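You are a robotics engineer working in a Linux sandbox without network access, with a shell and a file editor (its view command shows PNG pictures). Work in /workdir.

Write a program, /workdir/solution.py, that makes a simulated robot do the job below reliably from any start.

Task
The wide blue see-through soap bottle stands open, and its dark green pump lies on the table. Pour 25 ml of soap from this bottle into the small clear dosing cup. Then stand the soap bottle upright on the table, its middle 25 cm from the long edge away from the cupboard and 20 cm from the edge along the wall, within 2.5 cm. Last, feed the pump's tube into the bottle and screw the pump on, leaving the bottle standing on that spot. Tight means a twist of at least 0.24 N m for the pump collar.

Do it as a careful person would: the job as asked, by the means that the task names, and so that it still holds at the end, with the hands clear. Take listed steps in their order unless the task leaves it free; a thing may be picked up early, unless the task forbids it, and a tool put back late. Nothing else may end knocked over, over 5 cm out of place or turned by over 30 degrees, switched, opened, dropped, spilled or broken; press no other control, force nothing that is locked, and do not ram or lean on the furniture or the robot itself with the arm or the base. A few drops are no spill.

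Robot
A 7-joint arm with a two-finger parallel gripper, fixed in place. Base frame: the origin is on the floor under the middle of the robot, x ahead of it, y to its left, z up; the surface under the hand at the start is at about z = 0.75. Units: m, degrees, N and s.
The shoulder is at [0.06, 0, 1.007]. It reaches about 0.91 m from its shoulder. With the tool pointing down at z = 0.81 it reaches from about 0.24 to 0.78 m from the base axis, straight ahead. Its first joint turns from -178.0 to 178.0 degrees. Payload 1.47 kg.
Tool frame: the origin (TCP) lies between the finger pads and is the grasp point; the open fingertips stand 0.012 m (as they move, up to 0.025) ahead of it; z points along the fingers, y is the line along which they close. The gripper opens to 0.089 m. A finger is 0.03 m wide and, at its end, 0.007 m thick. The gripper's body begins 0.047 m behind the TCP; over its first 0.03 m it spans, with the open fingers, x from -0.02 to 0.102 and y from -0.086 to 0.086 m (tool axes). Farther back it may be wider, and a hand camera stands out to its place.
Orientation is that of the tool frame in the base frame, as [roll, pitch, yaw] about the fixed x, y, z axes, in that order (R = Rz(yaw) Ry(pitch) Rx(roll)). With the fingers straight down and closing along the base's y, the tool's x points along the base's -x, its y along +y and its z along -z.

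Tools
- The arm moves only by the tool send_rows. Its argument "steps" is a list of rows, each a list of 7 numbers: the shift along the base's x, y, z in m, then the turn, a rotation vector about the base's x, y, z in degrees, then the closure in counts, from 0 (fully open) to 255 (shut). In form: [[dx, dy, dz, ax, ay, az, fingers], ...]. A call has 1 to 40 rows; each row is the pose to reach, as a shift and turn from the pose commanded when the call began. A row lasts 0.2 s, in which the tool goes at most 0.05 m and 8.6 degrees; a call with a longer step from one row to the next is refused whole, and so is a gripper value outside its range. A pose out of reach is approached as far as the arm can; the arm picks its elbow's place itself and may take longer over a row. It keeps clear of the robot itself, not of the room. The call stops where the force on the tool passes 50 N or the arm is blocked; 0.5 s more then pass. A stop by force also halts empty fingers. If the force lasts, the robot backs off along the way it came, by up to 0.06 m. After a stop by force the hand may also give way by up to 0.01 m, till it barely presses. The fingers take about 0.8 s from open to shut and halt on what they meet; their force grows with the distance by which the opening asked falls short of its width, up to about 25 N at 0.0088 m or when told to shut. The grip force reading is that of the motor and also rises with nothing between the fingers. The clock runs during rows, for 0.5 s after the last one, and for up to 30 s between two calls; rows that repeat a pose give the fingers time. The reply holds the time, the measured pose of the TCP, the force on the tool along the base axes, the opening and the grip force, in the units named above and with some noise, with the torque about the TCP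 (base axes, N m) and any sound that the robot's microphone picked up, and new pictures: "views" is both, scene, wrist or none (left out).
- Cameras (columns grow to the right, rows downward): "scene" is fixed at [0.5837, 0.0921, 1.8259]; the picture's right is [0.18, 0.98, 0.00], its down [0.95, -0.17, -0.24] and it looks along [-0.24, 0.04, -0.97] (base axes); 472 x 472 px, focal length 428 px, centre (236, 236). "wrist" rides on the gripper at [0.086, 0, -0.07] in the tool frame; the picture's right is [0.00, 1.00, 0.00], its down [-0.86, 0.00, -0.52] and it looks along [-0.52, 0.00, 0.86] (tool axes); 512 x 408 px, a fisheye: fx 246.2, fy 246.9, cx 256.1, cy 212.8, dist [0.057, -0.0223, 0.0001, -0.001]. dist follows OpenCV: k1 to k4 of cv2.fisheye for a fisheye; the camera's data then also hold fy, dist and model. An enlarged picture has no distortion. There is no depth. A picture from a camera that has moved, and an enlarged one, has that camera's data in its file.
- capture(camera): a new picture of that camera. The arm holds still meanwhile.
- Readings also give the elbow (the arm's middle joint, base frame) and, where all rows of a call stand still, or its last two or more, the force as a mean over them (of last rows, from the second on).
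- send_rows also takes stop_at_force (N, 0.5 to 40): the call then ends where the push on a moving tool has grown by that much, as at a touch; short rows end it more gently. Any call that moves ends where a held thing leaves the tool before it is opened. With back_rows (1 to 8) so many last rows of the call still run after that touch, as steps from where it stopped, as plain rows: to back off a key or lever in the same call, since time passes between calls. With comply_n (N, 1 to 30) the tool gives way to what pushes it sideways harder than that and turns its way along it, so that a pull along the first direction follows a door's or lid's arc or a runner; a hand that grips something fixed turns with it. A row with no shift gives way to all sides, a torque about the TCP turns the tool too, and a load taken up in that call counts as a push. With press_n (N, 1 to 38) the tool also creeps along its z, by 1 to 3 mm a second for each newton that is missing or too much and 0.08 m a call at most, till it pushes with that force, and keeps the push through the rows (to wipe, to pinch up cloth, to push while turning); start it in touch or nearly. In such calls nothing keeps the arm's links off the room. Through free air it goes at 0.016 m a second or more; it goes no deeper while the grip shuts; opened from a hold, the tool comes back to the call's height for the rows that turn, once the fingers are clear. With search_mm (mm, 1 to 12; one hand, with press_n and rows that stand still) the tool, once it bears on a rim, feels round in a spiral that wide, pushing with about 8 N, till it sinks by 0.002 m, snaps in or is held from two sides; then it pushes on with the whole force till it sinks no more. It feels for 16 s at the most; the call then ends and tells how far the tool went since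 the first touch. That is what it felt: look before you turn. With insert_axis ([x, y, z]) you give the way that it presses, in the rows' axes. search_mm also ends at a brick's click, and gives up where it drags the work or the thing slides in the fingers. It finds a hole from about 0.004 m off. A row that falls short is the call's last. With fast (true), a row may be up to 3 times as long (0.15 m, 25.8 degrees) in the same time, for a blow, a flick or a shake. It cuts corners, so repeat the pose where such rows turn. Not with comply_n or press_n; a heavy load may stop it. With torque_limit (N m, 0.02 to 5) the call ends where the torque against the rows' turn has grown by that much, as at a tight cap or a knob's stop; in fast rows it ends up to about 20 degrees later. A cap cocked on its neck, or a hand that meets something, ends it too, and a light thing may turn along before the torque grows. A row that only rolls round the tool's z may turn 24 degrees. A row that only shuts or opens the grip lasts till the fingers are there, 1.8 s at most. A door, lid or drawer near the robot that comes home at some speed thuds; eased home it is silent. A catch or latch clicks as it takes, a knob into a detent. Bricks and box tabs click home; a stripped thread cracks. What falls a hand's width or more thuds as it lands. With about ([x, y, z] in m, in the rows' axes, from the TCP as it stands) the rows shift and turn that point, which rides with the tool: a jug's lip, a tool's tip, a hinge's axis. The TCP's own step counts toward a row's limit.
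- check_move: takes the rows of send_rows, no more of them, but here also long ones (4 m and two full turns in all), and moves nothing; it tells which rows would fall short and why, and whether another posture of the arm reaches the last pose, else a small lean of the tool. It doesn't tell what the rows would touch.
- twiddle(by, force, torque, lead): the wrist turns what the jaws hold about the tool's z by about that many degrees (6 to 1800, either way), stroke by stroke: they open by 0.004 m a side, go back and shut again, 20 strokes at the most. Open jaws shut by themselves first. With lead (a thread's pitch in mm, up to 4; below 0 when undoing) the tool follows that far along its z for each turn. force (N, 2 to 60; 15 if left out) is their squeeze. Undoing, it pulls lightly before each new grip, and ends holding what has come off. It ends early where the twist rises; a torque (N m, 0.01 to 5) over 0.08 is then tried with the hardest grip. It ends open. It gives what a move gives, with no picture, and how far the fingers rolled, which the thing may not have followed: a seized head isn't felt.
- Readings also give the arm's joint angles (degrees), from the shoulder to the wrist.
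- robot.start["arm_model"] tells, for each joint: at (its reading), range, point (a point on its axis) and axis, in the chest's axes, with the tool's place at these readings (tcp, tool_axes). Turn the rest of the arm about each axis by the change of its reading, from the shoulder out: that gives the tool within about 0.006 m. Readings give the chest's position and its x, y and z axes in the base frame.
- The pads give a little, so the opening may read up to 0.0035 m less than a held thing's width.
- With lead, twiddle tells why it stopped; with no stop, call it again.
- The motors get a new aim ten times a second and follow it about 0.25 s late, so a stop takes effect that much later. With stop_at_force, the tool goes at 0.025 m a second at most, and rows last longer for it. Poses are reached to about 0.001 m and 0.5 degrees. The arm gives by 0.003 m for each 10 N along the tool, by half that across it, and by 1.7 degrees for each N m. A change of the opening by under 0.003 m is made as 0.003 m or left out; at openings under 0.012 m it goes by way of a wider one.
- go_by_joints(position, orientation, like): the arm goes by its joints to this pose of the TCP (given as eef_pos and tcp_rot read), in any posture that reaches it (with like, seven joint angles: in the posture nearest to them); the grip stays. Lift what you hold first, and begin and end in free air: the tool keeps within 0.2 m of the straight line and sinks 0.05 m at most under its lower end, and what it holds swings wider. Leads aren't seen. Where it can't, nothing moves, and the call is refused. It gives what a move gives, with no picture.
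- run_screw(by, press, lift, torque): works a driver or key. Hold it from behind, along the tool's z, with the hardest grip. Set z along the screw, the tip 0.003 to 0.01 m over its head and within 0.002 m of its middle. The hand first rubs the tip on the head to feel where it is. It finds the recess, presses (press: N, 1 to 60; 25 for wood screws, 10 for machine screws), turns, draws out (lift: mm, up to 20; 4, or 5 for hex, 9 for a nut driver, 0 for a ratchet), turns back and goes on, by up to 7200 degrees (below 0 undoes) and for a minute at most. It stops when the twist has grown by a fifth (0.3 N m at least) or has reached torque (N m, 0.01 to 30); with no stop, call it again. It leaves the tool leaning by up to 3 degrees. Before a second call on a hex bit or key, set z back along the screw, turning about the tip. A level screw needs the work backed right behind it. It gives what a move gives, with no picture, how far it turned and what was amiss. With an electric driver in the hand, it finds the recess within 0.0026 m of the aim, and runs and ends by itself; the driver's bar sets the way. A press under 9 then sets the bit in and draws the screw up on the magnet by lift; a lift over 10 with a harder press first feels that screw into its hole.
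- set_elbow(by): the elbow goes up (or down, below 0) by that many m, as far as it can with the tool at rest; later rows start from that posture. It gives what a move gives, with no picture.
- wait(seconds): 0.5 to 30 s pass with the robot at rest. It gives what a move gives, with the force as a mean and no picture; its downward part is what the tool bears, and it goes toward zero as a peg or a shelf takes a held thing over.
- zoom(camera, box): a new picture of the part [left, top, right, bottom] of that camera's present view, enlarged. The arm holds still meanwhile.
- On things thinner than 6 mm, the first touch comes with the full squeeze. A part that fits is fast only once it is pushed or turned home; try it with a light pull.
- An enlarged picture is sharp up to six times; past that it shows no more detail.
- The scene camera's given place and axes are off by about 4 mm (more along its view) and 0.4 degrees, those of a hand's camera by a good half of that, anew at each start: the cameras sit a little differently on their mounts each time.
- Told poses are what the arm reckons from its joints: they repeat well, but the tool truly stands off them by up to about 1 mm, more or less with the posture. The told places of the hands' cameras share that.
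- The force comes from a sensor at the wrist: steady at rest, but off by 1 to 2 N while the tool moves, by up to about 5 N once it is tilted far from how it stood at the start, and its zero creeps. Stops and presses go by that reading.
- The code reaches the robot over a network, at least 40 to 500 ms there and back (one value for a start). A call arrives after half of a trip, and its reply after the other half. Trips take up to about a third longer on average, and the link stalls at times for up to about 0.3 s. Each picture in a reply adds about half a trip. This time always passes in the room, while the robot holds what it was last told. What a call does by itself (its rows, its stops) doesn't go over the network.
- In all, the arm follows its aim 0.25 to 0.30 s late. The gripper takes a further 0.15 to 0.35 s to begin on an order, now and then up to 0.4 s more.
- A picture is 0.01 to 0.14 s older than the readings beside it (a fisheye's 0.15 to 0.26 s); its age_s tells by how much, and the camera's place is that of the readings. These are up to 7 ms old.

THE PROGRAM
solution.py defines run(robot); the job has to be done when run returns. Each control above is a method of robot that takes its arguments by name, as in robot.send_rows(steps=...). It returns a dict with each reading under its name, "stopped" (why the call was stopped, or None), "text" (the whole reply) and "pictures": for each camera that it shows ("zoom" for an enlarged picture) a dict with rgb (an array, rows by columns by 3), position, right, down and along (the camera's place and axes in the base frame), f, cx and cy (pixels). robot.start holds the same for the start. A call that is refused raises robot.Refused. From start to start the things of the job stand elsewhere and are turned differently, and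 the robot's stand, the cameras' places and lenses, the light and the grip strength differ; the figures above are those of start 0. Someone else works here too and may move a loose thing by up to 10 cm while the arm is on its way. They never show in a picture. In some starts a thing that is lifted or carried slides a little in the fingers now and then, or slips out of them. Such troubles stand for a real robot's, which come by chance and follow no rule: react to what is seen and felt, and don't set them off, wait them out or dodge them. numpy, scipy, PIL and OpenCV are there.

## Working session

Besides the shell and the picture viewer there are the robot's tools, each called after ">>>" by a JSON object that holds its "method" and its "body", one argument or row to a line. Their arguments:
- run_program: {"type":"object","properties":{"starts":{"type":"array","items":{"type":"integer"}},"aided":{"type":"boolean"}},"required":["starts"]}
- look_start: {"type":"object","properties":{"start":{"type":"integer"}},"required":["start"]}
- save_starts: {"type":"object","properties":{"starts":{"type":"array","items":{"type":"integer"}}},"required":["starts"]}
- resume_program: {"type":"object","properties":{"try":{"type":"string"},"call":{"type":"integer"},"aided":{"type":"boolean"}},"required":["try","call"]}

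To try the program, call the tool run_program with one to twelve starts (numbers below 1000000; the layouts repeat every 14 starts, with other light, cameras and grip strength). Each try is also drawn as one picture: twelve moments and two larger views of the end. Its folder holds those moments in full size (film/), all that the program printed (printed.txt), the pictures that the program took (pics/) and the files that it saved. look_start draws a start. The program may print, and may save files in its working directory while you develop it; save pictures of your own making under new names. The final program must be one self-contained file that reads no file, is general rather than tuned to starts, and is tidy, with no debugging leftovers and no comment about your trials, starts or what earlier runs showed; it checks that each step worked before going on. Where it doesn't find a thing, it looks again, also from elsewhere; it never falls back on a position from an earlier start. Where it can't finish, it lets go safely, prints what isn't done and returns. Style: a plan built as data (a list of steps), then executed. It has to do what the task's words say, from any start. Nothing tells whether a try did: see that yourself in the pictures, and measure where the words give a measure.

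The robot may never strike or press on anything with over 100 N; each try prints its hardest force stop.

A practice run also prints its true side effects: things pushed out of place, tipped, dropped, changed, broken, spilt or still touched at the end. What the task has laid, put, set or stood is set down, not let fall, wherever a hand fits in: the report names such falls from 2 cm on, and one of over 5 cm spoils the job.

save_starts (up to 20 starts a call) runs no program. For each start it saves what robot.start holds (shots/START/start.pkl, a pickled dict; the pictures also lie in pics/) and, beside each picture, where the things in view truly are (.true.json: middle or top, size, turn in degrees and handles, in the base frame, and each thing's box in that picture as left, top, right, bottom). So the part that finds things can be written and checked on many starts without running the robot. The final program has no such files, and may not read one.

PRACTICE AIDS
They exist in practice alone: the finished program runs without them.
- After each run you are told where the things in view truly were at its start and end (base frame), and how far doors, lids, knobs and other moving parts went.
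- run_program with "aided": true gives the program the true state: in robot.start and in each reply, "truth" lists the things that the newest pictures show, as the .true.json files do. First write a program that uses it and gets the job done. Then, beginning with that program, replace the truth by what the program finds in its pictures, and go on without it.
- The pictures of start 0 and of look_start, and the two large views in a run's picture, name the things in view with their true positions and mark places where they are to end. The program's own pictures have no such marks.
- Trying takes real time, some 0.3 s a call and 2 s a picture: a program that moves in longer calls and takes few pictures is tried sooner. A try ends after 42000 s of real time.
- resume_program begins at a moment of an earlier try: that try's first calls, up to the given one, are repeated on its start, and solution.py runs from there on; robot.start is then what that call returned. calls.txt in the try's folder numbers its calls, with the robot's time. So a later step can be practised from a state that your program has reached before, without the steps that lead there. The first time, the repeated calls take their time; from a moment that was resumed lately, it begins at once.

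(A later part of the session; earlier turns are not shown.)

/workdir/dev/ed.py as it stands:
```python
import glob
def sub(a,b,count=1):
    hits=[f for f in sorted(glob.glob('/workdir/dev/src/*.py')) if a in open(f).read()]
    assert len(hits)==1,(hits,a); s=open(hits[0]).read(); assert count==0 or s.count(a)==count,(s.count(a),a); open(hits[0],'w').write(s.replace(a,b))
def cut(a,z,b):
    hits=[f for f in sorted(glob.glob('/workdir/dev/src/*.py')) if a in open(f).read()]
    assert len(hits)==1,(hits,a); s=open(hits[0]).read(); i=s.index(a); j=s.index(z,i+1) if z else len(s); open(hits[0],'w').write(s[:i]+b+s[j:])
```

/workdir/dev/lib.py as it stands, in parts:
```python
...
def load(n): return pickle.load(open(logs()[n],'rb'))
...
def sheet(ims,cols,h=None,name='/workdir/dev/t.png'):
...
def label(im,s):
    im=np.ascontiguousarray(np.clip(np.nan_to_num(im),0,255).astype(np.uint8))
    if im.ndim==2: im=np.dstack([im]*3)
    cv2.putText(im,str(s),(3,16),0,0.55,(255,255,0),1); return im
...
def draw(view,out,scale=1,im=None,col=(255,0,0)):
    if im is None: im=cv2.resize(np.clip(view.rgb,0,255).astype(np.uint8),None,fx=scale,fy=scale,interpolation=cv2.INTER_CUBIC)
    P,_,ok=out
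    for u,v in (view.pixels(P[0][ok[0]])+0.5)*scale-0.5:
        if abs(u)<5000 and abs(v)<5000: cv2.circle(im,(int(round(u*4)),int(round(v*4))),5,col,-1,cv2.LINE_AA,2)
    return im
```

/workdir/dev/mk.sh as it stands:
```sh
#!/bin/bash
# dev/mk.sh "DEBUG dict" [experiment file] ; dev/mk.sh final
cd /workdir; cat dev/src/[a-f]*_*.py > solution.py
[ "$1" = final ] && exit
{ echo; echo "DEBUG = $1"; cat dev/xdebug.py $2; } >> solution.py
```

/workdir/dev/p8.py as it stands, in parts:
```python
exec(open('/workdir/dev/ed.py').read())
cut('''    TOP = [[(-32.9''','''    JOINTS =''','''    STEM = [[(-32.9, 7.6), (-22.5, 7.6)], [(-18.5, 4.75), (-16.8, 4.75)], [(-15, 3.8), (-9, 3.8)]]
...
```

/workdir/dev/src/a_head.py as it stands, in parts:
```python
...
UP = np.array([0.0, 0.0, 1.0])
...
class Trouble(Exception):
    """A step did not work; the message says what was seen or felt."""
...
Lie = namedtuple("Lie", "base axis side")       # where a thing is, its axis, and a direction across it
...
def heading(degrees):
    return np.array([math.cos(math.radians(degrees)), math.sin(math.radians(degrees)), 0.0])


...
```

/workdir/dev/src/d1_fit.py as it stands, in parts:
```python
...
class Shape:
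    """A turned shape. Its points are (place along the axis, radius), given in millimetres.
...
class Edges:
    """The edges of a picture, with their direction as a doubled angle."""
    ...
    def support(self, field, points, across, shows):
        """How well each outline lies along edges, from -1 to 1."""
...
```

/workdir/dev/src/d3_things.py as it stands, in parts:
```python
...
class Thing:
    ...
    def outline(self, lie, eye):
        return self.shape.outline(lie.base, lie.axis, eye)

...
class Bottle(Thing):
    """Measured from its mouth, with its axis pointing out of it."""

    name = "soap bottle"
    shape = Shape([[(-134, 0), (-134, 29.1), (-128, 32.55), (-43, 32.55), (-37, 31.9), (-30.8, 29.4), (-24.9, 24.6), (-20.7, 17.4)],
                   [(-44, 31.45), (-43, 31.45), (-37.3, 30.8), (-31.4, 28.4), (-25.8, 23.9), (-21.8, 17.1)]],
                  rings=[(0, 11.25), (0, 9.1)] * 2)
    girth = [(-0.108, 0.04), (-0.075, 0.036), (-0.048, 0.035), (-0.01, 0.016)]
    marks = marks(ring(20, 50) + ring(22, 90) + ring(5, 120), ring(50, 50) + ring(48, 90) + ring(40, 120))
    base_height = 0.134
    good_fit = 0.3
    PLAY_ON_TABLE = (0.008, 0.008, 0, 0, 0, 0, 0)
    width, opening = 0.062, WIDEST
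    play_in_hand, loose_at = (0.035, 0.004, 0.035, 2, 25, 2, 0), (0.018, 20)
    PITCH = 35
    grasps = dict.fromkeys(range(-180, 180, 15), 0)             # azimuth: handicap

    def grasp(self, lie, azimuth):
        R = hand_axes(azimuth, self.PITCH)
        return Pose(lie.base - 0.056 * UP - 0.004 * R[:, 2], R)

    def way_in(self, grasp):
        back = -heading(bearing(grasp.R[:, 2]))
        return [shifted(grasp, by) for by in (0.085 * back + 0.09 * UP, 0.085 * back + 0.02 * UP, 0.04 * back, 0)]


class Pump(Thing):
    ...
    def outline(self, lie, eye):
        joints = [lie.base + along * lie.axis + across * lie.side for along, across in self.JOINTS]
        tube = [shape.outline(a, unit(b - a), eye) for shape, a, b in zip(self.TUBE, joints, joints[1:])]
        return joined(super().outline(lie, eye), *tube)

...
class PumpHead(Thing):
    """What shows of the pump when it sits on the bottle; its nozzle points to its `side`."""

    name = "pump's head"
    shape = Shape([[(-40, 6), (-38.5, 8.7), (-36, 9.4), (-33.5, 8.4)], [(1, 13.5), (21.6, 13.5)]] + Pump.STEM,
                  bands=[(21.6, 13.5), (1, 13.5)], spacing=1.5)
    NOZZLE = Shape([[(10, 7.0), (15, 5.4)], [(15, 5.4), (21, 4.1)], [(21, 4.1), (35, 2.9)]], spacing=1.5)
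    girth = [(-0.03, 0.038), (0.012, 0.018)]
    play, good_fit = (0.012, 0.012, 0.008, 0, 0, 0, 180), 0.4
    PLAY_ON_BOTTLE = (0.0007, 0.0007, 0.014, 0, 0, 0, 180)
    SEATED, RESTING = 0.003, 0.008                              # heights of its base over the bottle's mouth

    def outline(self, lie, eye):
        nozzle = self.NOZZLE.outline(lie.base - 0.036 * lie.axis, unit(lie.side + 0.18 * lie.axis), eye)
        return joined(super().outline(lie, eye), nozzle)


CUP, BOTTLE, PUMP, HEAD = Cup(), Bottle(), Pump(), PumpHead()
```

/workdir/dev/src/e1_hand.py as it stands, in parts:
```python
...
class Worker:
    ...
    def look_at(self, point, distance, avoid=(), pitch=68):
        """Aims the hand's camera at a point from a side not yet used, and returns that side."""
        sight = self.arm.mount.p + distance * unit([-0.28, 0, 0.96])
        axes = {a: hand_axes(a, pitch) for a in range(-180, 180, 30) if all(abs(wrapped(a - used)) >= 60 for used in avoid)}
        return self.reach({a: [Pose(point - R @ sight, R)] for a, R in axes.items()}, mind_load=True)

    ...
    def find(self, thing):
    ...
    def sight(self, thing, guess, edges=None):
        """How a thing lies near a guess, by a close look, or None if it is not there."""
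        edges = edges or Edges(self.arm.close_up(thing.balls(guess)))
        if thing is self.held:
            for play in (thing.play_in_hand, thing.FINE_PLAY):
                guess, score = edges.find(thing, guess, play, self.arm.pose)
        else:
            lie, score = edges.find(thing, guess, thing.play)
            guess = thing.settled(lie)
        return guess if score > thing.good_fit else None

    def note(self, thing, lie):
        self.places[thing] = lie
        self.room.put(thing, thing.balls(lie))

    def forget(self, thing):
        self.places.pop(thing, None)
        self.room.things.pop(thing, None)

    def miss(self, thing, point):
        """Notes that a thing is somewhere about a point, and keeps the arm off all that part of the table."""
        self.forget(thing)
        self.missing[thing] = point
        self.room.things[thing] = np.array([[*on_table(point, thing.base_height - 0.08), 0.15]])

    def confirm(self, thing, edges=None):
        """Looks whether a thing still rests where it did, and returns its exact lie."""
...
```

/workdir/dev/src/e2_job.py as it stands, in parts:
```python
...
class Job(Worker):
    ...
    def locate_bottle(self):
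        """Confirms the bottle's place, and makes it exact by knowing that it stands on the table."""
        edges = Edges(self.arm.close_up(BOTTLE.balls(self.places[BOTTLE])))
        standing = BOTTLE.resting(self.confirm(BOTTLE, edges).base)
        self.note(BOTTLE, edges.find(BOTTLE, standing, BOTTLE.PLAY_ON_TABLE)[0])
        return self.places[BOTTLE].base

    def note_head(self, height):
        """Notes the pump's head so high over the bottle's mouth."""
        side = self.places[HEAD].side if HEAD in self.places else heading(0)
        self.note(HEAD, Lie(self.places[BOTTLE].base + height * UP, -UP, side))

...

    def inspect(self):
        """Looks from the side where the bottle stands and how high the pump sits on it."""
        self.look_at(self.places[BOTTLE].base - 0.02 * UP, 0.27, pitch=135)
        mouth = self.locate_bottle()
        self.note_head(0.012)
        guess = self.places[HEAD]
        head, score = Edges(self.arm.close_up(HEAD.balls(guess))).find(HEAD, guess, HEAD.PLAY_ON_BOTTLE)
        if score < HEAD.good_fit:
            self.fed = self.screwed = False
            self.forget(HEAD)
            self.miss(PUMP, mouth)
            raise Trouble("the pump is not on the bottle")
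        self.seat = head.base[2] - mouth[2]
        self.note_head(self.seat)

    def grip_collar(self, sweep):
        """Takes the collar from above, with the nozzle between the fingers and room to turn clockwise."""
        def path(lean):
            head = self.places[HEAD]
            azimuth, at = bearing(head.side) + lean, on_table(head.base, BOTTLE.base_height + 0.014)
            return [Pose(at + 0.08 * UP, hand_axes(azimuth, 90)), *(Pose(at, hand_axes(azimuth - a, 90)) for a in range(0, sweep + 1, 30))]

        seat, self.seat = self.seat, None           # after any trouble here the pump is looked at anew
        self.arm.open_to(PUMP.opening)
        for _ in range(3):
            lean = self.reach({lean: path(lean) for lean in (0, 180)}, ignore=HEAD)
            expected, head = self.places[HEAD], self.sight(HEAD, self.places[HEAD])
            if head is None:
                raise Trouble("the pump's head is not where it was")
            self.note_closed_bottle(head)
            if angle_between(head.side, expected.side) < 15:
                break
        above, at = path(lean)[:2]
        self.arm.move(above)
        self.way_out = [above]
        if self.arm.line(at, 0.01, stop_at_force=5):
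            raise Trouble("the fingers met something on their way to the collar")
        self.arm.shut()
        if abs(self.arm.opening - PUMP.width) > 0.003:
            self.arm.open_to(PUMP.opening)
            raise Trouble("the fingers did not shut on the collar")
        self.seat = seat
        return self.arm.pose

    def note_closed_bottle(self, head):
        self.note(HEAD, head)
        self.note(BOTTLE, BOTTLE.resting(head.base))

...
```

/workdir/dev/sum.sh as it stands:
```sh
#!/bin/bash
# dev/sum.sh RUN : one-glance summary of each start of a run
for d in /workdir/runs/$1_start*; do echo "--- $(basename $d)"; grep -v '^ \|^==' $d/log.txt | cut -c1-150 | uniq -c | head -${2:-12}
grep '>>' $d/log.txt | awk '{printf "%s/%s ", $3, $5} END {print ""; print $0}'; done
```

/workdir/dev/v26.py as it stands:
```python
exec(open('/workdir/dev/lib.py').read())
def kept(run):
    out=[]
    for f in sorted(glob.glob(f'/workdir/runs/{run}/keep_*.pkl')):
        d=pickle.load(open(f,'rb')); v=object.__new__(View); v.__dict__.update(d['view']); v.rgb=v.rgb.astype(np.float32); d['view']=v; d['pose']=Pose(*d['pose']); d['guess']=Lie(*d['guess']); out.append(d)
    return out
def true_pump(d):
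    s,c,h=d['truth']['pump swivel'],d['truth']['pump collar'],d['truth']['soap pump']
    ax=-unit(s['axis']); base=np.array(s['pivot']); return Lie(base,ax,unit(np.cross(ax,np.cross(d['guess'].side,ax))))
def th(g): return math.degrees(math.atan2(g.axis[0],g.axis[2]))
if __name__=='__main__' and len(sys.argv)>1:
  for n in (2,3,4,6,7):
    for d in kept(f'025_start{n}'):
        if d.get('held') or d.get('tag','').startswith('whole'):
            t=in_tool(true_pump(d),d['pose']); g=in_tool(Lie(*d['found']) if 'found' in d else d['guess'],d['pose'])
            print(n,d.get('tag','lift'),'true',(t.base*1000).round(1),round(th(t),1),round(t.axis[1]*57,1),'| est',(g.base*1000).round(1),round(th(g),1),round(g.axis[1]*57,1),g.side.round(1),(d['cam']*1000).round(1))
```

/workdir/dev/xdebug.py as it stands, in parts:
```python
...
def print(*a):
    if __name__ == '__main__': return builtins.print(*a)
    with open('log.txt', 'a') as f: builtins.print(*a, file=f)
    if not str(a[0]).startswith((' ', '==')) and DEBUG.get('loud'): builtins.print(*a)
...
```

```bash
cd /workdir; grep -A3 "== see how" runs/042_start6/log.txt | cut -c1-150; cat > dev/v41.py <<'EOF'
exec(open('/workdir/dev/v26.py').read().split("if __name__")[0])
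K=kept('042_start6'); print(len(K)); ims=[]
def true_bottle(d): return Lie(np.array(d['truth']['soap pump bottle']['centre'])+0.067*UP,UP,heading(0))
for d in [K[0],K[-10],K[-8],K[-6]]:
    ims.append(label(draw(d['view'],BOTTLE.outline(Lie(*d['found']),d['view'].position),2),f"{d['t']} {d['score']:.2f}")); print(d['view'].size)
sheet(ims,2,760)
EOF
python3 dev/v41.py
```

```text
== see how the pump sits t 180.7
      fit soap bottle s 0.42 moved [-0.6 -0.5 -4. ] err [-2.6 -0.2 -4. ] 0.9s
      fit soap bottle s 0.30 moved [-5.2  8.   0. ] err [-7.8  7.8  0. ] 0.7s
      fit pump's head s 0.42 moved [  0.7   0.7 -10.6] err [-7.1  8.5 -8.6] side 153 ax [ 0.  0. -1.] 0.4s
--
== see how the pump sits t 266.1
      fit soap bottle s 0.46 moved [-1.1  2.4 -4. ] err [-2.   1.4 -4. ] 0.9s
      fit soap bottle s 0.48 moved [ 4.1 -6.7  0. ] err [ 2.1 -5.3  0. ] 0.7s
      fit pump's head s 0.70 moved [ 0.2  0.7 -6.4] err [ 2.3 -4.6 -0.4] side 124 ax [ 0.  0. -1.] 0.5s
--
== see how the pump sits t 319.2
      fit soap bottle s 0.47 moved [-3.2  2.1  0.3] err [-4.5  1.9  0.3] 0.9s
      fit soap bottle s 0.47 moved [-0.2  0.2  0. ] err [-4.7  2.1  0. ] 0.7s
      fit pump's head s 0.43 moved [  0.7   0.7 -11. ] err [-4.   2.8 -5. ] side 159 ax [ 0.  0. -1.] 0.4s
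--
== see how the pump sits t 450.2
      fit soap bottle s 0.46 moved [-4.8  4.6 -3. ] err [-4.3  4.4 -3. ] 1.0s
      fit soap bottle s 0.47 moved [ 3.9 -6.2  0. ] err [-0.5 -1.8  0. ] 0.7s
      fit pump's head s 0.78 moved [ 0.3  0.7 -8.4] err [-0.1 -1.1 -2.4] side 91 ax [ 0.  0. -1.] 0.5s
23
[512 512]
[512 512]
[512 512]
[512 512]
```

View /workdir/dev/t.png

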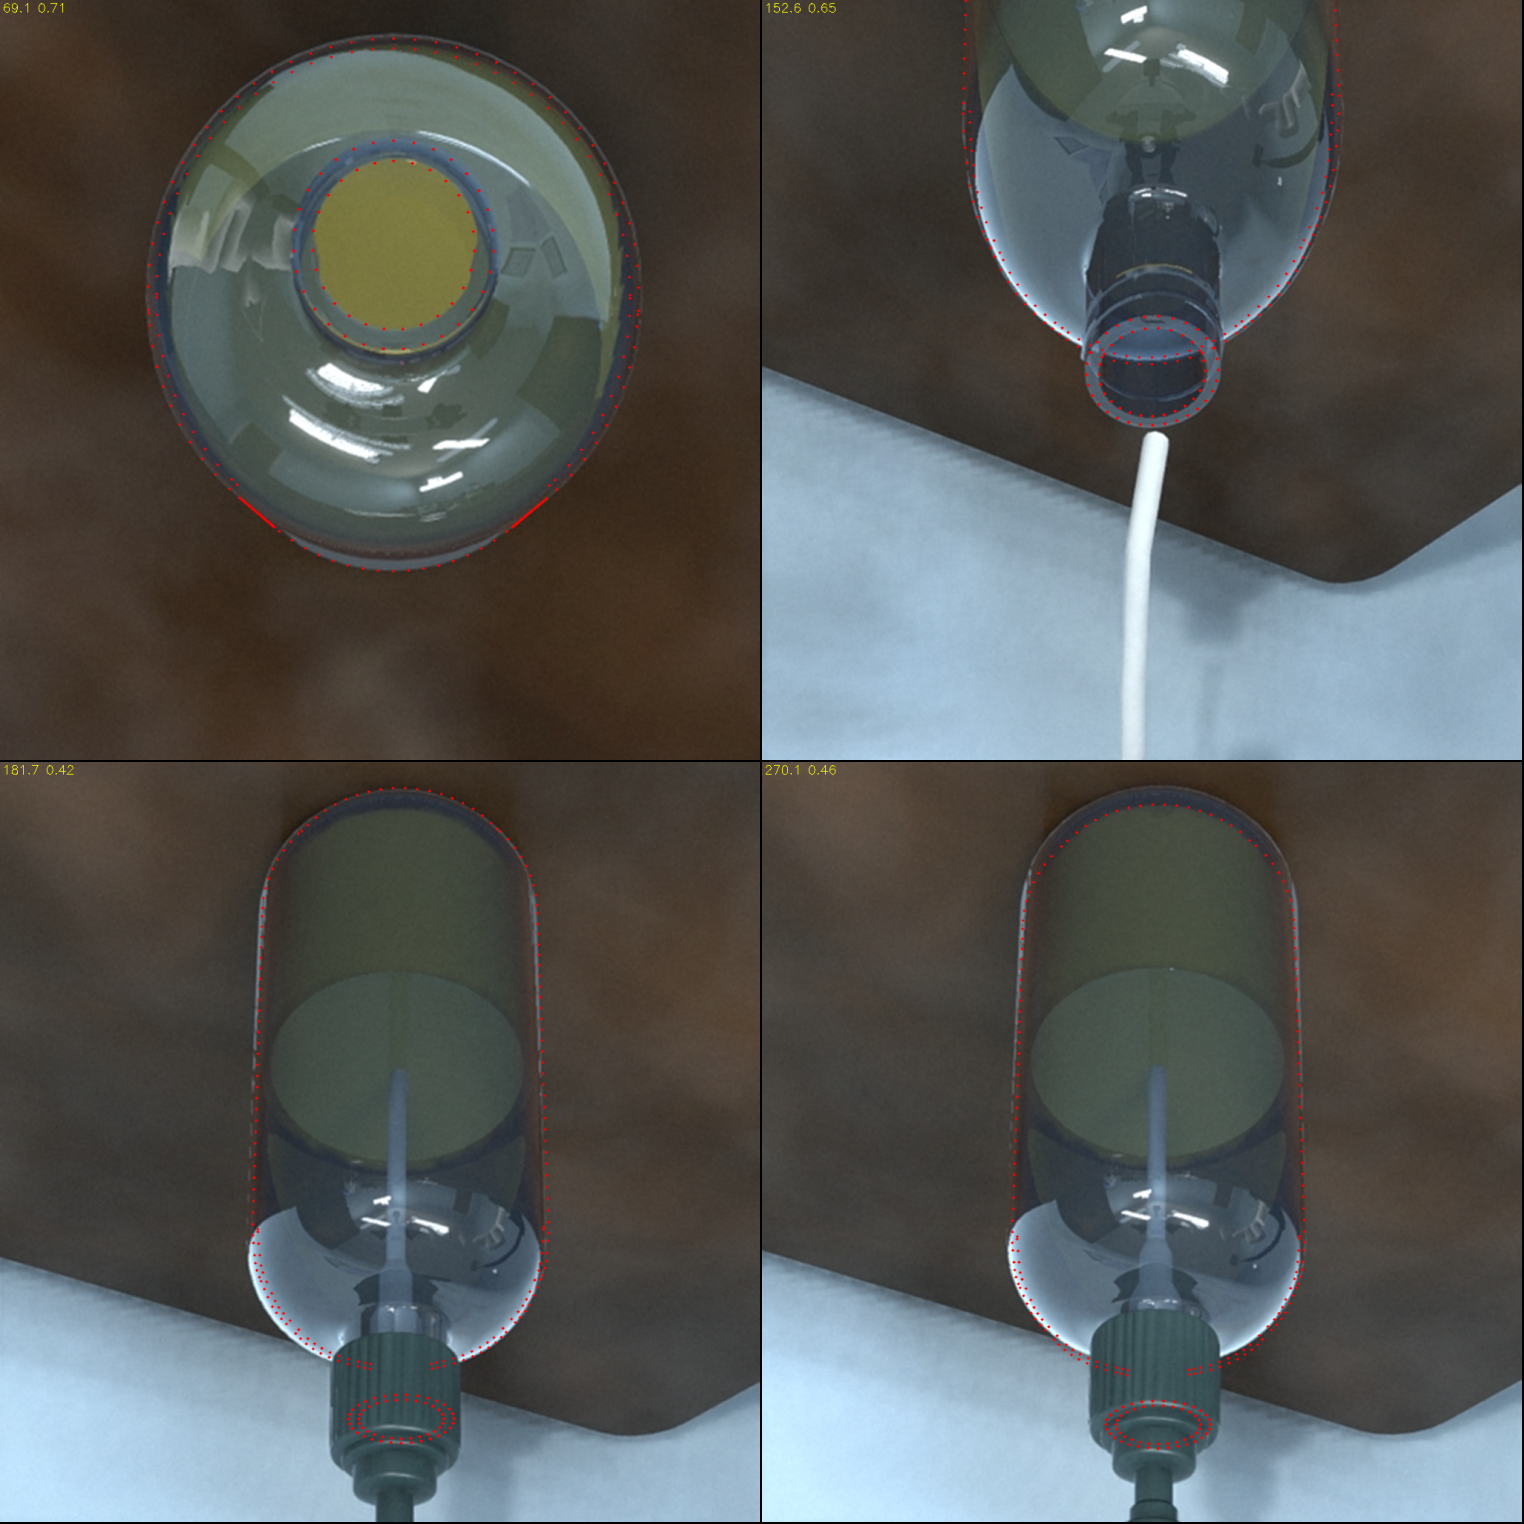

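```bash
cd /workdir; cat > dev/v42.py <<'EOF'
exec(open('/workdir/dev/v26.py').read().split("if __name__")[0])
def true_bottle(d): return Lie(np.array(d['truth']['soap pump bottle']['centre'])+0.067*UP,UP,heading(0))
S=[]
for n in (6,7,8,10,11,12,13):
    last=None
    for d in kept(f'042_start{n}'):
        sw=d['truth'].get('pump swivel'); b=d['truth'].get('soap pump bottle')
        if d['held'] or d['t']==last or not b or b['tilt']>1: continue
        if sw and np.linalg.norm(np.array(sw['pivot'])-b['centre'])<0.1: continue
        last=d['t']; t=true_bottle(d); E=Edges(d['view']); S.append([E,t,t,cv2.GaussianBlur(E.field,(0,0),0.8),d])
print(len(S))
P0=dict(ro=11.25,ri=9.1,z=0.,f0=29.1,fz=-134.,f1=-128.,R=32.55,s0=-43.,r1=31.9,r2=29.4,r3=24.6,z4=-20.7,Ri=31.45,i1=30.8,i2=28.4,i3=23.9,iz4=-21.8)
def build(p):
    g=p.get
    BOTTLE.shape=Shape([[(g('fz'),0),(g('fz'),g('f0')),(g('f1'),g('R')),(g('s0'),g('R')),(-37,g('r1')),(-30.8,g('r2')),(-24.9,g('r3')),(g('z4'),17.4)],
        [(-44,g('Ri')),(-43,g('Ri')),(-37.3,g('i1')),(-31.4,g('i2')),(-25.8,g('i3')),(g('iz4'),17.1)]],rings=[(g('z'),g('ro')),(g('z'),g('ri'))]*2)
def score(p):
    build(p); return np.mean([E.support(F,*BOTTLE.outline(l,E.view.position))[0] for E,t,l,F,d in S])
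if __name__=='__main__':
  p=dict(P0)
  for rnd in range(3):
    build(p)
    for s in S: s[2],_=s[0].find(BOTTLE,s[1],(0.0012,0.0012,0.0005,0,0,0,0))
    print('shift',np.mean([s[2].base-s[1].base for s in S],0)*1000, score(p))
    for k in p:
        c=p[k]+np.arange(-4,5)*(0.07 if k in('ro','ri','R','Ri') else 0.2)
        p[k]=round(float(c[np.argmax([score({**p,k:x}) for x in c])]),2)
    print(p,score(p),flush=True)
EOF
time python3 dev/v42.py
```

```text
51
shift [-0.0362 -0.2407 -0.0297] 0.6847038203316046
{'ro': 11.32, 'ri': 9.1, 'z': 0.0, 'f0': 29.1, 'fz': -133.8, 'f1': -127.8, 'R': 32.55, 's0': -42.6, 'r1': 31.9, 'r2': 29.4, 'r3': 24.0, 'z4': -19.9, 'Ri': 31.59, 'i1': 31.6, 'i2': 29.2, 'i3': 24.7, 'iz4': -22.6} 0.7128016509590759
shift [-0.0433 -0.2373 -0.0114] 0.7165366979017438
{'ro': 11.32, 'ri': 9.1, 'z': 0.0, 'f0': 29.1, 'fz': -133.8, 'f1': -127.8, 'R': 32.55, 's0': -42.6, 'r1': 31.9, 'r2': 29.4, 'r3': 23.8, 'z4': -19.1, 'Ri': 31.59, 'i1': 32.0, 'i2': 29.6, 'i3': 24.7, 'iz4': -23.4} 0.725671181587655
shift [-0.0305 -0.2373  0.0007] 0.727764221219593
{'ro': 11.32, 'ri': 9.1, 'z': 0.0, 'f0': 29.1, 'fz': -133.8, 'f1': -127.8, 'R': 32.55, 's0': -42.6, 'r1': 31.9, 'r2': 29.4, 'r3': 24.0, 'z4': -18.9, 'Ri': 31.87, 'i1': 32.0, 'i2': 29.6, 'i3': 24.7, 'iz4': -24.2} 0.7298635324709999
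real	2m18.893s
user	3m59.741s
sys	0m7.340s
```

```bash
cd /workdir; for s in 6 7 8 10 11 12 13; do sed -n '/== feed/,/== see how/p' runs/042_start$s/log.txt | grep "fit " | awk '/soap bottle/{b=$0; n++; if(n%2==0){print "   B", prev; print "   Z", $0} prev=$0} /fit pump/{p=$0} END{}' | tail -2 | sed 's/fit soap bottle//; s/moved.*err/err/' | tr '\n' ' '; sed -n '/== feed/,/== see how/p' runs/042_start$s/log.txt | grep "fit pump" | sed -n '6p' | sed 's/moved.*err/err/; s/grip.*//'; done; grep -B12 "tube caught" runs/042_start11/log.txt | cut -c1-220 | tail -6
```

```text
   B        s 0.65 err [-1.3  0.5 -2.6] 0.8s    Z        s 0.70 err [-0.  -1.8  0. ] 0.8s       fit pump s 0.81 err [ 0.7  0.2 -2.9] 
   B        s 0.73 err [-0.7  1.  -0.4] 0.9s    Z        s 0.76 err [-0.6  0.5  0. ] 0.7s       fit pump s 0.80 err [-1.4  0.1 -2. ] 
   B        s 0.69 err [ 0.3  0.2 -1.5] 1.1s    Z        s 0.74 err [ 0.8 -1.4  0. ] 0.7s       fit pump s 0.80 err [ 1.1 -0.7 -3.5] 
   B        s 0.67 err [-0.1  1.8 -1.1] 0.8s    Z        s 0.72 err [0.4 0.8 0. ] 0.7s       fit pump s 0.81 err [ 0.9  0.5 -2.6] 
   B        s 0.49 err [ 1.3 -0.9 -0.2] 0.9s    Z        s 0.49 err [ 1.1 -0.8  0. ] 0.7s       fit pump s 0.78 err [ 0.3 -0.1 -2.6] 
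   B        s 0.65 err [-0.5  1.6 -2.2] 1.0s    Z        s 0.72 err [ 0.1 -0.7  0. ] 0.8s       fit pump s 0.80 err [ 0.3 -0.2 -3.1] 
   B        s 0.66 err [-0.2 -0.9 -0.9] 0.9s    Z        s 0.67 err [ 0.1 -1.8  0. ] 0.9s       fit pump s 0.74 err [-0.3 -0.7 -3.2] 
      fit soap bottle s 0.65 moved [-0.7  1.4 -1.7] err [-0.1  1.4 -1.7] 0.9s
      fit soap bottle s 0.72 moved [ 0.8 -1.6  0. ] err [ 0.7 -0.1  0. ] 0.7s
      fit pump s 0.78 moved [-0.1 -0.2  0.4] err [ 0.3  0.  -2.6] grip [-13.5  -0.2   8.5] th 52.8 y 0.2 [ 0.1  1.  -0.2] 1.1s
      fit pump s 0.78 moved [-0.  -0.1 -0. ] err [ 0.3 -0.1 -2.6] grip [-13.4  -0.2   8.5] th 52.8 y 0.1 [ 0.1  1.  -0.2] 1.2s
   send_rows{'stop_at_force': 3.5} t 159.8 p [0.496, 0.394, 1.0047] rot [-179.8, 52.9, -59.7] F [0.5, -0.7, 0.8] T [0.06, 0.01, -0.01] w 0.0272 28.0 stopped in row 4: the force on the tool changed by as much as was asked
feed the tube into the bottle: the tube caught on the bottle's mouth
```

```bash
cd /workdir; sed -n '/== feed/,/== see how/p' runs/042_start11/log.txt | cut -c1-200 | head -26; cat > dev/v43.py <<'EOF'
exec(open('/workdir/dev/v26.py').read().split("if __name__")[0])
K=kept('042_start11'); print([d['t'] for d in K]); 
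import json
fs=sorted(glob.glob('/workdir/runs/042_start11/pics/*.png')); print(len(fs), fs[-3:])
EOF
python3 dev/v43.py; awk '$2>140 && $2<175' runs/042_start11/calls.txt | cut -c1-60 | tr '\n' ';'
```

```text
== feed the tube into the bottle t 137.5
      fit pump s 0.77 moved [ 0.3 -0.2 -0.2] err [-0.2 -0.  -3.1] grip [-13.    0.6   8.9] th 53.1 y 0.2 [ 0.1  1.  -0.1] 1.1s
      fit pump s 0.77 moved [ 0.1 -0.2 -0.1] err [-0.1 -0.2 -3.2] grip [-12.8   0.5   8.8] th 53.0 y 0.2 [ 0.1  1.  -0.1] 1.1s
      fit soap bottle s 0.62 moved [0.5 0.3 0.7] err [ 0.5  0.3 -0.4] 0.8s
      fit soap bottle s 0.63 moved [ 0.1 -0.3  0. ] err [0.6 0.  0. ] 0.7s
      fit pump s 0.77 moved [0.6 0.8 0.3] err [ 0.5  0.  -2.8] grip [-13.2  -0.4   8.9] th 52.7 y 0.2 [ 0.1  1.  -0.2] 1.1s
      fit pump s 0.78 moved [-0.  0. -0.] err [ 0.5  0.1 -2.8] grip [-13.3  -0.4   8.9] th 52.8 y 0.2 [ 0.1  1.  -0.2] 1.1s
      fit soap bottle s 0.65 moved [-0.7  1.4 -1.7] err [-0.1  1.4 -1.7] 0.9s
      fit soap bottle s 0.72 moved [ 0.8 -1.6  0. ] err [ 0.7 -0.1  0. ] 0.7s
      fit pump s 0.78 moved [-0.1 -0.2  0.4] err [ 0.3  0.  -2.6] grip [-13.5  -0.2   8.5] th 52.8 y 0.2 [ 0.1  1.  -0.2] 1.1s
      fit pump s 0.78 moved [-0.  -0.1 -0. ] err [ 0.3 -0.1 -2.6] grip [-13.4  -0.2   8.5] th 52.8 y 0.1 [ 0.1  1.  -0.2] 1.2s
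   send_rows{'stop_at_force': 3.5} t 159.8 p [0.496, 0.394, 1.0047] rot [-179.8, 52.9, -59.7] F [0.5, -0.7, 0.8] T [0.06, 0.01, -0.01] w 0.0272 28.0 stopped in row 4: the force on the tool changed by 
feed the tube into the bottle: the tube caught on the bottle's mouth
   saved 165.2
== feed the tube into the bottle t 165.2
      fit pump s 0.77 moved [ 0.6  0.1 -1.3] err [ 0.2 -0.3 -3.1] grip [-12.7   0.1   9.7] th 56.6 y 0.0 [ 0.1  1.  -0.2] 1.1s
      fit pump s 0.77 moved [ 0.1 -0.   0. ] err [ 0.3 -0.3 -3. ] grip [-12.8   0.1   9.8] th 56.6 y 0.0 [ 0.1  1.  -0.2] 1.1s
      fit soap bottle s 0.42 moved [ 0.8 -0.7 -0.8] err [ 1.4 -0.9 -0.8] 1.0s
      fit soap bottle s 0.41 moved [-0.9  0.2  0. ] err [ 0.5 -0.6  0. ] 0.8s
      fit pump s 0.80 moved [-0.4 -0.2 -0. ] err [ 0.4 -0.5 -3.2] grip [-12.6  -0.2   9.5] th 56.6 y -0.0 [ 0.2  1.  -0.2] 1.2s
      fit pump s 0.80 moved [ 0.  0. -0.] err [ 0.4 -0.5 -3.2] grip [-12.6  -0.2   9.6] th 56.6 y -0.0 [ 0.2  1.  -0.2] 1.0s
      fit soap bottle s 0.49 moved [ 0.7 -0.3 -0.2] err [ 1.3 -0.9 -0.2] 0.9s
      fit soap bottle s 0.49 moved [-0.2  0.2  0. ] err [ 1.1 -0.8  0. ] 0.7s
      fit pump s 0.78 moved [0.3 0.1 0.4] err [ 1.4 -0.1 -2.7] grip [-13.1   0.    9.5] th 56.6 y 0.0 [ 0.2  0.9 -0.3] 1.2s
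      fit pump s 0.78 moved [ 0.1 -0.1  0. ] err [ 1.5 -0.2 -2.6] grip [-13.2  -0.    9.6] th 56.7 y 0.1 [ 0.2  0.9 -0.3] 1.2s
      fit pump s 0.76 moved [-0.1  0.4 -0.3] err [ 1.   0.5 -3.3] grip [-12.8   0.4   9.6] th 56.5 y 0.1 [ 0.2  1.  -0.3] 1.5s
[68.2, 71.4, 74.6, 79.0, 84.0, 84.0, 93.1, 93.1, 100.5, 100.5, 114.2, 144.3, 144.3, 150.8, 150.8, 171.4, 171.4, 178.1, 178.1, 208.0, 208.0, 296.7, 296.7, 420.8, 420.8]
68 ['/workdir/runs/042_start11/pics/270_zoom.png', '/workdir/runs/042_start11/pics/271_zoom.png', '/workdir/runs/042_start11/pics/272_wrist.png']
88 142.5 s go_by_joints;89 144.3 s go_by_joints;90 144.4 s zoom;91 146.8 s zoom;92 150.8 s send_rows;93 150.9 s zoom;94 153.1 s zoom;95 155.7 s send_rows;96 155.7 s zoom;97 159.8 s send_rows;98 161.3 s wait;99 162.1 s send_rows;100 164.2 s send_rows;101 165.2 s wait;102 167.5 s go_by_joints;103 169.5 s go_by_joints;104 171.4 s go_by_joints;105 171.4 s zoom;106 173.8 s zoom;
```

```bash
cd /workdir; ls runs/042_start11/pics/*zoom.png | sed 's/.*\///' | tr '\n' ' '; cat > dev/v43.py <<'EOF'
exec(open('/workdir/dev/v26.py').read().split("if __name__")[0])
fs=sorted(glob.glob('/workdir/runs/042_start11/pics/*zoom.png'))
import json
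print([(f[-12:-9], json.load(open(f[:-4]+'.json')).get('t')) for f in fs][20:36])
K=kept('042_start11'); sheet([K[13]['view'].rgb]+[cv2.imread(f)[...,::-1] for f in fs[26:31]],3,512)
EOF
python3 dev/v43.py
```

```text
034_zoom.png 036_zoom.png 042_zoom.png 047_zoom.png 057_zoom.png 061_zoom.png 063_zoom.png 067_zoom.png 071_zoom.png 076_zoom.png 077_zoom.png 081_zoom.png 090_zoom.png 093_zoom.png 096_zoom.png 099_zoom.png 102_zoom.png 106_zoom.png 112_zoom.png 113_zoom.png 116_zoom.png 117_zoom.png 119_zoom.png 130_zoom.png 131_zoom.png 133_zoom.png 134_zoom.png 137_zoom.png 139_zoom.png 142_zoom.png 152_zoom.png 153_zoom.png 158_zoom.png 161_zoom.png 175_zoom.png 191_zoom.png 206_zoom.png 207_zoom.png 213_zoom.png 227_zoom.png 242_zoom.png 255_zoom.png 270_zoom.png 271_zoom.png [('116', None), ('117', None), ('119', None), ('130', None), ('131', None), ('133', None), ('134', None), ('137', None), ('139', None), ('142', None), ('152', None), ('153', None), ('158', None), ('161', None), ('175', None), ('191', None)]
```

View /workdir/dev/t.png

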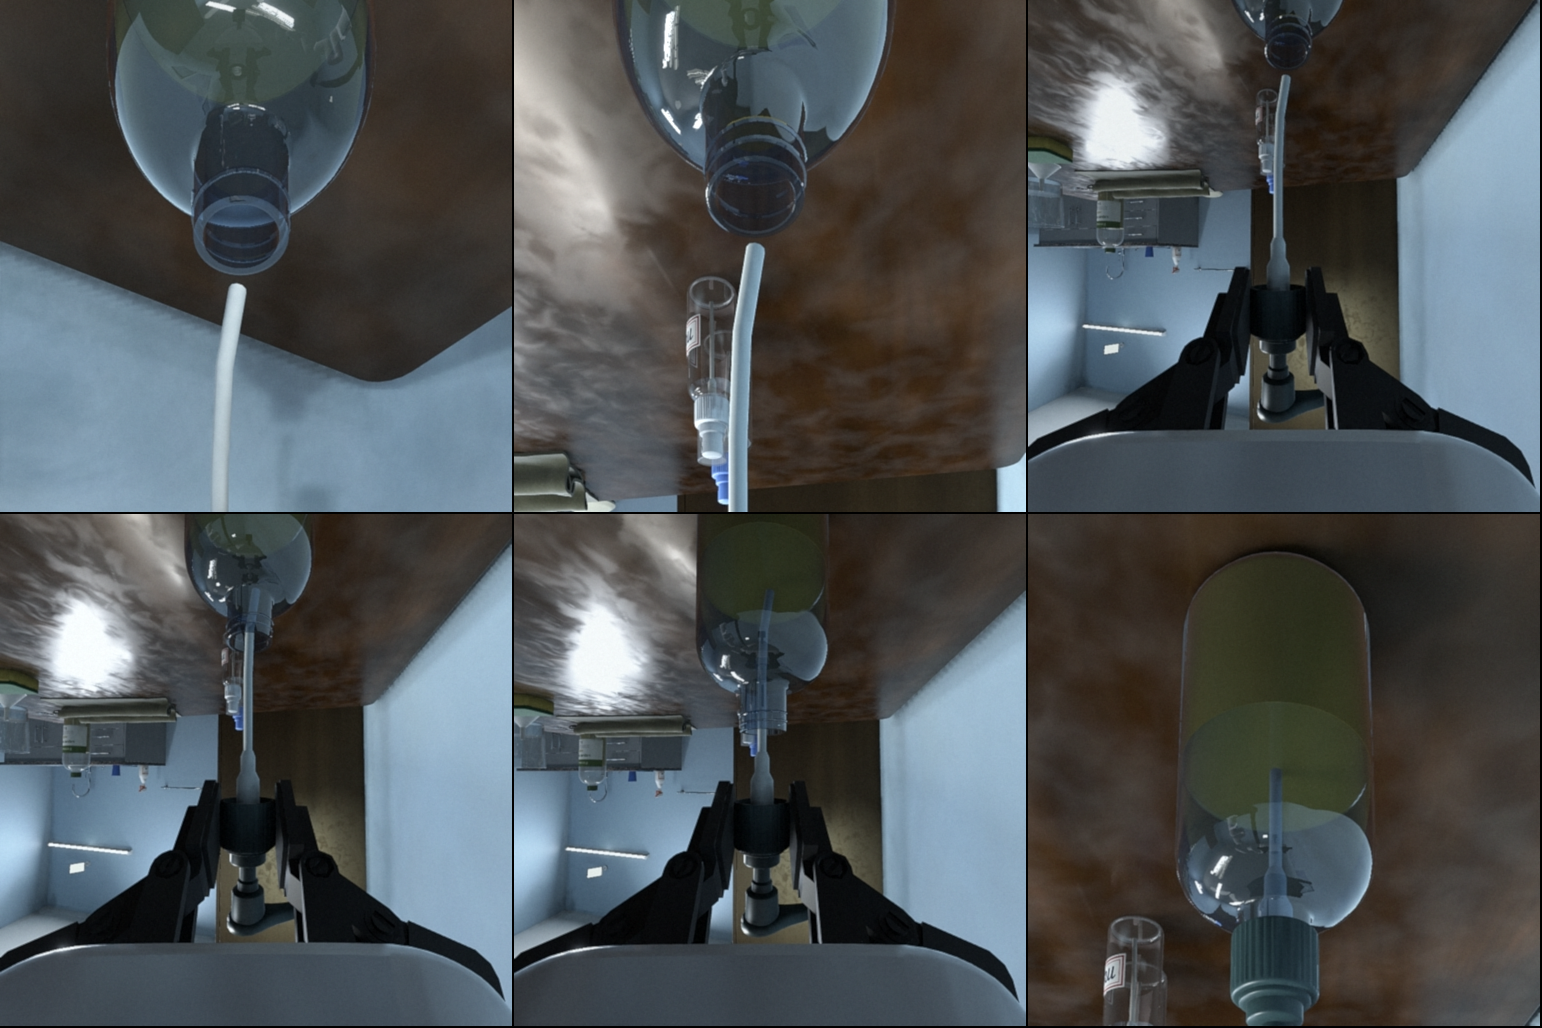

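```bash
cd /workdir; cat > /tmp/e.py <<'EOF'
exec(open('/workdir/dev/ed.py').read())
cut('''    def inspect(self):''','''    def grip_collar''','''    def inspect(self):
        """Looks from the side where the bottle stands and how high the pump sits on it."""
        self.look_at(self.places[HEAD].base, 0.25, pitch=145)
        head = self.sight(HEAD, self.places[HEAD])
        if head is None:
            self.confirm(BOTTLE)
            self.note_head(HEAD.RESTING)
            head = self.sight(HEAD, self.places[HEAD])
        if head is None:
            self.fed = self.screwed = False
            self.forget(HEAD)
            self.miss(PUMP, self.places[BOTTLE].base)
            raise Trouble("the pump is not on the bottle")
        self.note_closed_bottle(head._replace(side=self.places[HEAD].side))     # the nozzle shows well only from above
        self.seat = head.base[2] - self.places[BOTTLE].base[2]

''')
sub('''    play, good_fit = (0.012, 0.012, 0.008, 0, 0, 0, 180), 0.4
    PLAY_ON_BOTTLE = (0.0007, 0.0007, 0.014, 0, 0, 0, 180)
''','''    play, good_fit = (0.012, 0.012, 0.008, 0, 0, 0, 180), 0.42
''')
sub('''        self.note(BOTTLE, edges.find(BOTTLE, standing, BOTTLE.PLAY_ON_TABLE)[0])
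        return self.places[BOTTLE].base
''','''        self.note(BOTTLE, edges.find(BOTTLE, standing, BOTTLE.PLAY_ON_TABLE)[0])
''')
sub("PLAY_ON_TABLE = (0.008, 0.008,","PLAY_ON_TABLE = (0.005, 0.005,")
sub('''                guess, score = edges.find(thing, guess, play, self.arm.pose)
''','''                lie, score = edges.find(thing, guess, play, self.arm.pose)
                guess = lie._replace(side=guess.side)
''')
sub("(-134, 0), (-134, 29.1), (-128, 32.55)","(-133.8, 0), (-133.8, 29.1), (-127.8, 32.55)")
sub("(0, 11.25)","(0, 11.3)")
EOF
python3 /tmp/e.py; dev/mk.sh "dict(save=['feed', 'pick up the bottle', 'pour'], keep=['pump\'s head'])"; python3 -c "import solution"
```

```text
(no output)
```

>>> {"method": "run_program", "body": {
  "starts": [28,29],
  "aided": true
}}

```text
start 28: the program ran to its end; ended at 548 s after 270 calls; force stops 0; side effects: none; picture: runs/043_start28/film.png
truly, at the start (base frame, m): soap pump bottle middle [0.389, 0.142, 0.817], turned 77.0 degrees; dosing cup middle [0.328, -0.102, 0.774], turned 143.0 degrees; table top top [0.7, 0.025, 0.75], turned 0.0 degrees; white spray button middle [0.556, 0.496, 0.859], slid to -0.0 (shut 0.0, open 0.005); spray hood middle [0.556, 0.496, 0.856], turned -25.0 degrees; spray top middle [0.556, 0.496, 0.803], turned -25.0 degrees; blue spray button middle [0.617, 0.486, 0.874], slid to -0.0 (shut 0.0, open 0.005); spray top middle [0.617, 0.486, 0.811], turned 20.0 degrees; slim spray bottle middle [0.556, 0.496, 0.795], turned -25.0 degrees; tall spray bottle middle [0.617, 0.486, 0.803], turned 20.0 degrees
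truly, at the end (base frame, m): soap pump bottle middle [0.485, 0.449, 0.817], turned -67.0 degrees; dosing cup middle [0.328, -0.102, 0.774], turned 143.0 degrees; table top top [0.7, 0.025, 0.75], turned 0.0 degrees; soap pump middle [0.49, 0.449, 0.913], slid to -0.0 (shut 0.0, open 0.011); pump swivel middle [0.485, 0.449, 0.893], turned to 0.0 degrees (shut 0.0, open 360.0); pump collar middle [0.485, 0.449, 0.825], turned -12.0 degrees; blue spray button middle [0.617, 0.486, 0.874], slid to -0.0 (shut 0.0, open 0.005); white spray button middle [0.556, 0.496, 0.859], slid to -0.0 (shut 0.0, open 0.005); spray hood middle [0.556, 0.496, 0.856], turned -25.0 degrees; spray top middle [0.617, 0.486, 0.811], turned 20.0 degrees; spray top middle [0.556, 0.496, 0.803], turned -25.0 degrees; tall spray bottle middle [0.617, 0.486, 0.803], turned 20.0 degrees; slim spray bottle middle [0.556, 0.496, 0.795], turned -25.0 degrees
truly, parts that move: white spray button slides from 0 (shut) to 5 (open) mm: -0 at the start, -0 to -0 on the way, -0 at the end; blue spray button slides from 0 (shut) to 5 (open) mm: -0 at the start, -0 to -0 on the way, -0 at the end; soap pump slides from 0 (shut) to 11 (open) mm: -0 at the start, -0 to -0 on the way, -0 at the end; kitchen scale tare button slides from 0 (shut) to 2 (open) mm: -0 at the start, -0 to -0 on the way, -0 at the end; pump swivel turns from 0 (shut) to 360 (open) degrees: -0 at the start, -0 to -0 on the way, 0 at the end

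start 29: the program ran to its end; ended at 528 s after 300 calls; force stops 0; side effects: none; picture: runs/043_start29/film.png
truly, at the start (base frame, m): soap pump bottle middle [0.567, -0.013, 0.817], turned 37.0 degrees; dosing cup middle [0.381, 0.006, 0.774], turned 122.0 degrees; table top top [0.7, -0.075, 0.75], turned 0.0 degrees; white spray button middle [0.699, 0.25, 0.859], slid to -0.0 (shut 0.0, open 0.005); spray hood middle [0.699, 0.25, 0.856], turned -25.0 degrees; spray top middle [0.699, 0.25, 0.803], turned -25.0 degrees
truly, at the end (base frame, m): soap pump bottle middle [0.483, 0.355, 0.817], turned -150.0 degrees; dosing cup middle [0.381, 0.006, 0.774], turned 121.0 degrees; table top top [0.7, -0.075, 0.75], turned 0.0 degrees; soap pump middle [0.487, 0.356, 0.913], slid to -0.0 (shut 0.0, open 0.011); pump swivel middle [0.483, 0.355, 0.893], turned to -0.0 degrees (shut 0.0, open 360.0); pump collar middle [0.483, 0.355, 0.825], turned 13.0 degrees; spray top middle [0.699, 0.25, 0.803], turned -25.0 degrees; blue spray button middle [0.761, 0.24, 0.874], slid to -0.0 (shut 0.0, open 0.005); spray top middle [0.761, 0.24, 0.811], turned 20.0 degrees; tall spray bottle middle [0.761, 0.24, 0.803], turned 20.0 degrees
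truly, parts that move: white spray button slides from 0 (shut) to 5 (open) mm: -0 at the start, -0 to -0 on the way, -0 at the end; soap pump slides from 0 (shut) to 11 (open) mm: -0 at the start, -0 to -0 on the way, -0 at the end; pump swivel turns from 0 (shut) to 360 (open) degrees: -0 at the start, -0 to -0 on the way, -0 at the end; blue spray button slides from 0 (shut) to 5 (open) mm: -0 at the start, -0 to -0 on the way, -0 at the end
```

```bash
cd /workdir; dev/sum.sh 043 14; for s in 28 29; do grep "dose" runs/043_start$s/log.txt | awk '/^ /{printf "%s@%s/%s ", $2,$4,$6}'; echo; grep "fit pump's head" runs/043_start$s/log.txt | sed 's/.* s //; s/moved.*err//; s/side.*//' | tr '\n' ' '; echo; done
```

```text
--- 043_start28
      1 Done, with 25.2 ml in the cup.
6.3/-228 6.3/-18 6.3/-166 None/63 2.3/63 2.3/57 2.3/56 2.3/56 None/55 2.4/55 
   >> seat 2.4 rel 55 pivot 0.89 off [-0. -2.] tilt 0 0 share 0.86 tugs 4
--- 043_start29
      1 pour the dose into the cup: a move did not arrive: the held thing left the tool; the commanded pose is now the measured one
      1 the soap bottle slipped out of the fingers
      1 Done, with 27.2 ml in the cup.
6.3/-103 6.3/-250 6.3/-40 None/-187 2.7/-187 2.7/-195 2.7/-196 2.7/-197 None/-197 2.7/-197 
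   >> seat 2.7 rel -197 pivot 0.89 off [-1. -2.] tilt 0 0 share 0.90 tugs 4
0.0@124.5/77.1 0.0@131.5/77.4 0.0@138.5/78.7 0.0@145.3/80.0 0.0@152.5/81.5 0.0@159.4/82.4 0.0@166.5/85.6 6.4@173.3/86.2 6.4@173.3/86.2 8.1@175.8/86.8 11.4@177.5/87.4 14.2@179.2/87.4 16.9@180.9/88.0 20.2@182.7/88.8 25.2@193.0/69.1 
0.80  [-0.4  1.8 -3.7]  0.54  [-0.8 -0.3 -2.7]  0.60  [-0.5 -0.  -3.4]  0.64  [-0.6 -0.6 -2.8]  0.65  [-1.3  0.1 -2.1]  0.81  [-2.2  2.  -3.7]  0.57  [-1.4  0.1 -3.2]  0.59  [ 0.1 -1.3 -5.6]  0.62  [-0.6 -0.5 -2.7]  0.54  [-1.1 -0.3 -2.9]  0.80  [-1.7  2.1 -3.6]  
0.0@149.3/76.9 0.0@155.2/79.0 0.0@161.3/80.2 0.0@167.1/81.6 0.0@173.0/82.9 0.0@178.8/82.3 0.0@184.5/85.6 0.2@190.2/86.5 7.7@196.1/88.1 9.1@196.1/88.1 12.1@197.9/88.5 14.2@199.0/89.0 17.5@200.2/89.4 18.5@201.3/90.0 23.0@202.5/90.4 27.2@211.6/70.5 
0.76  [-0.9  1.  -3.7]  0.63  [-1.2  0.8 -3. ]  0.63  [-1.4  0.9 -1.8]  0.63  [ 0.   1.  -2.9]  0.63  [-1.3  1.1 -3.9]  0.85  [ 0.5  1.3 -3.3]  0.56  [-1.2  1.6 -3.9]  0.67  [ 0.3  0.9 -3.1]  0.63  [-1.   0.2 -4.5]  0.58  [-0.5  1.4 -2.6]  0.76  [-1.4  0.6 -3.3]  
```

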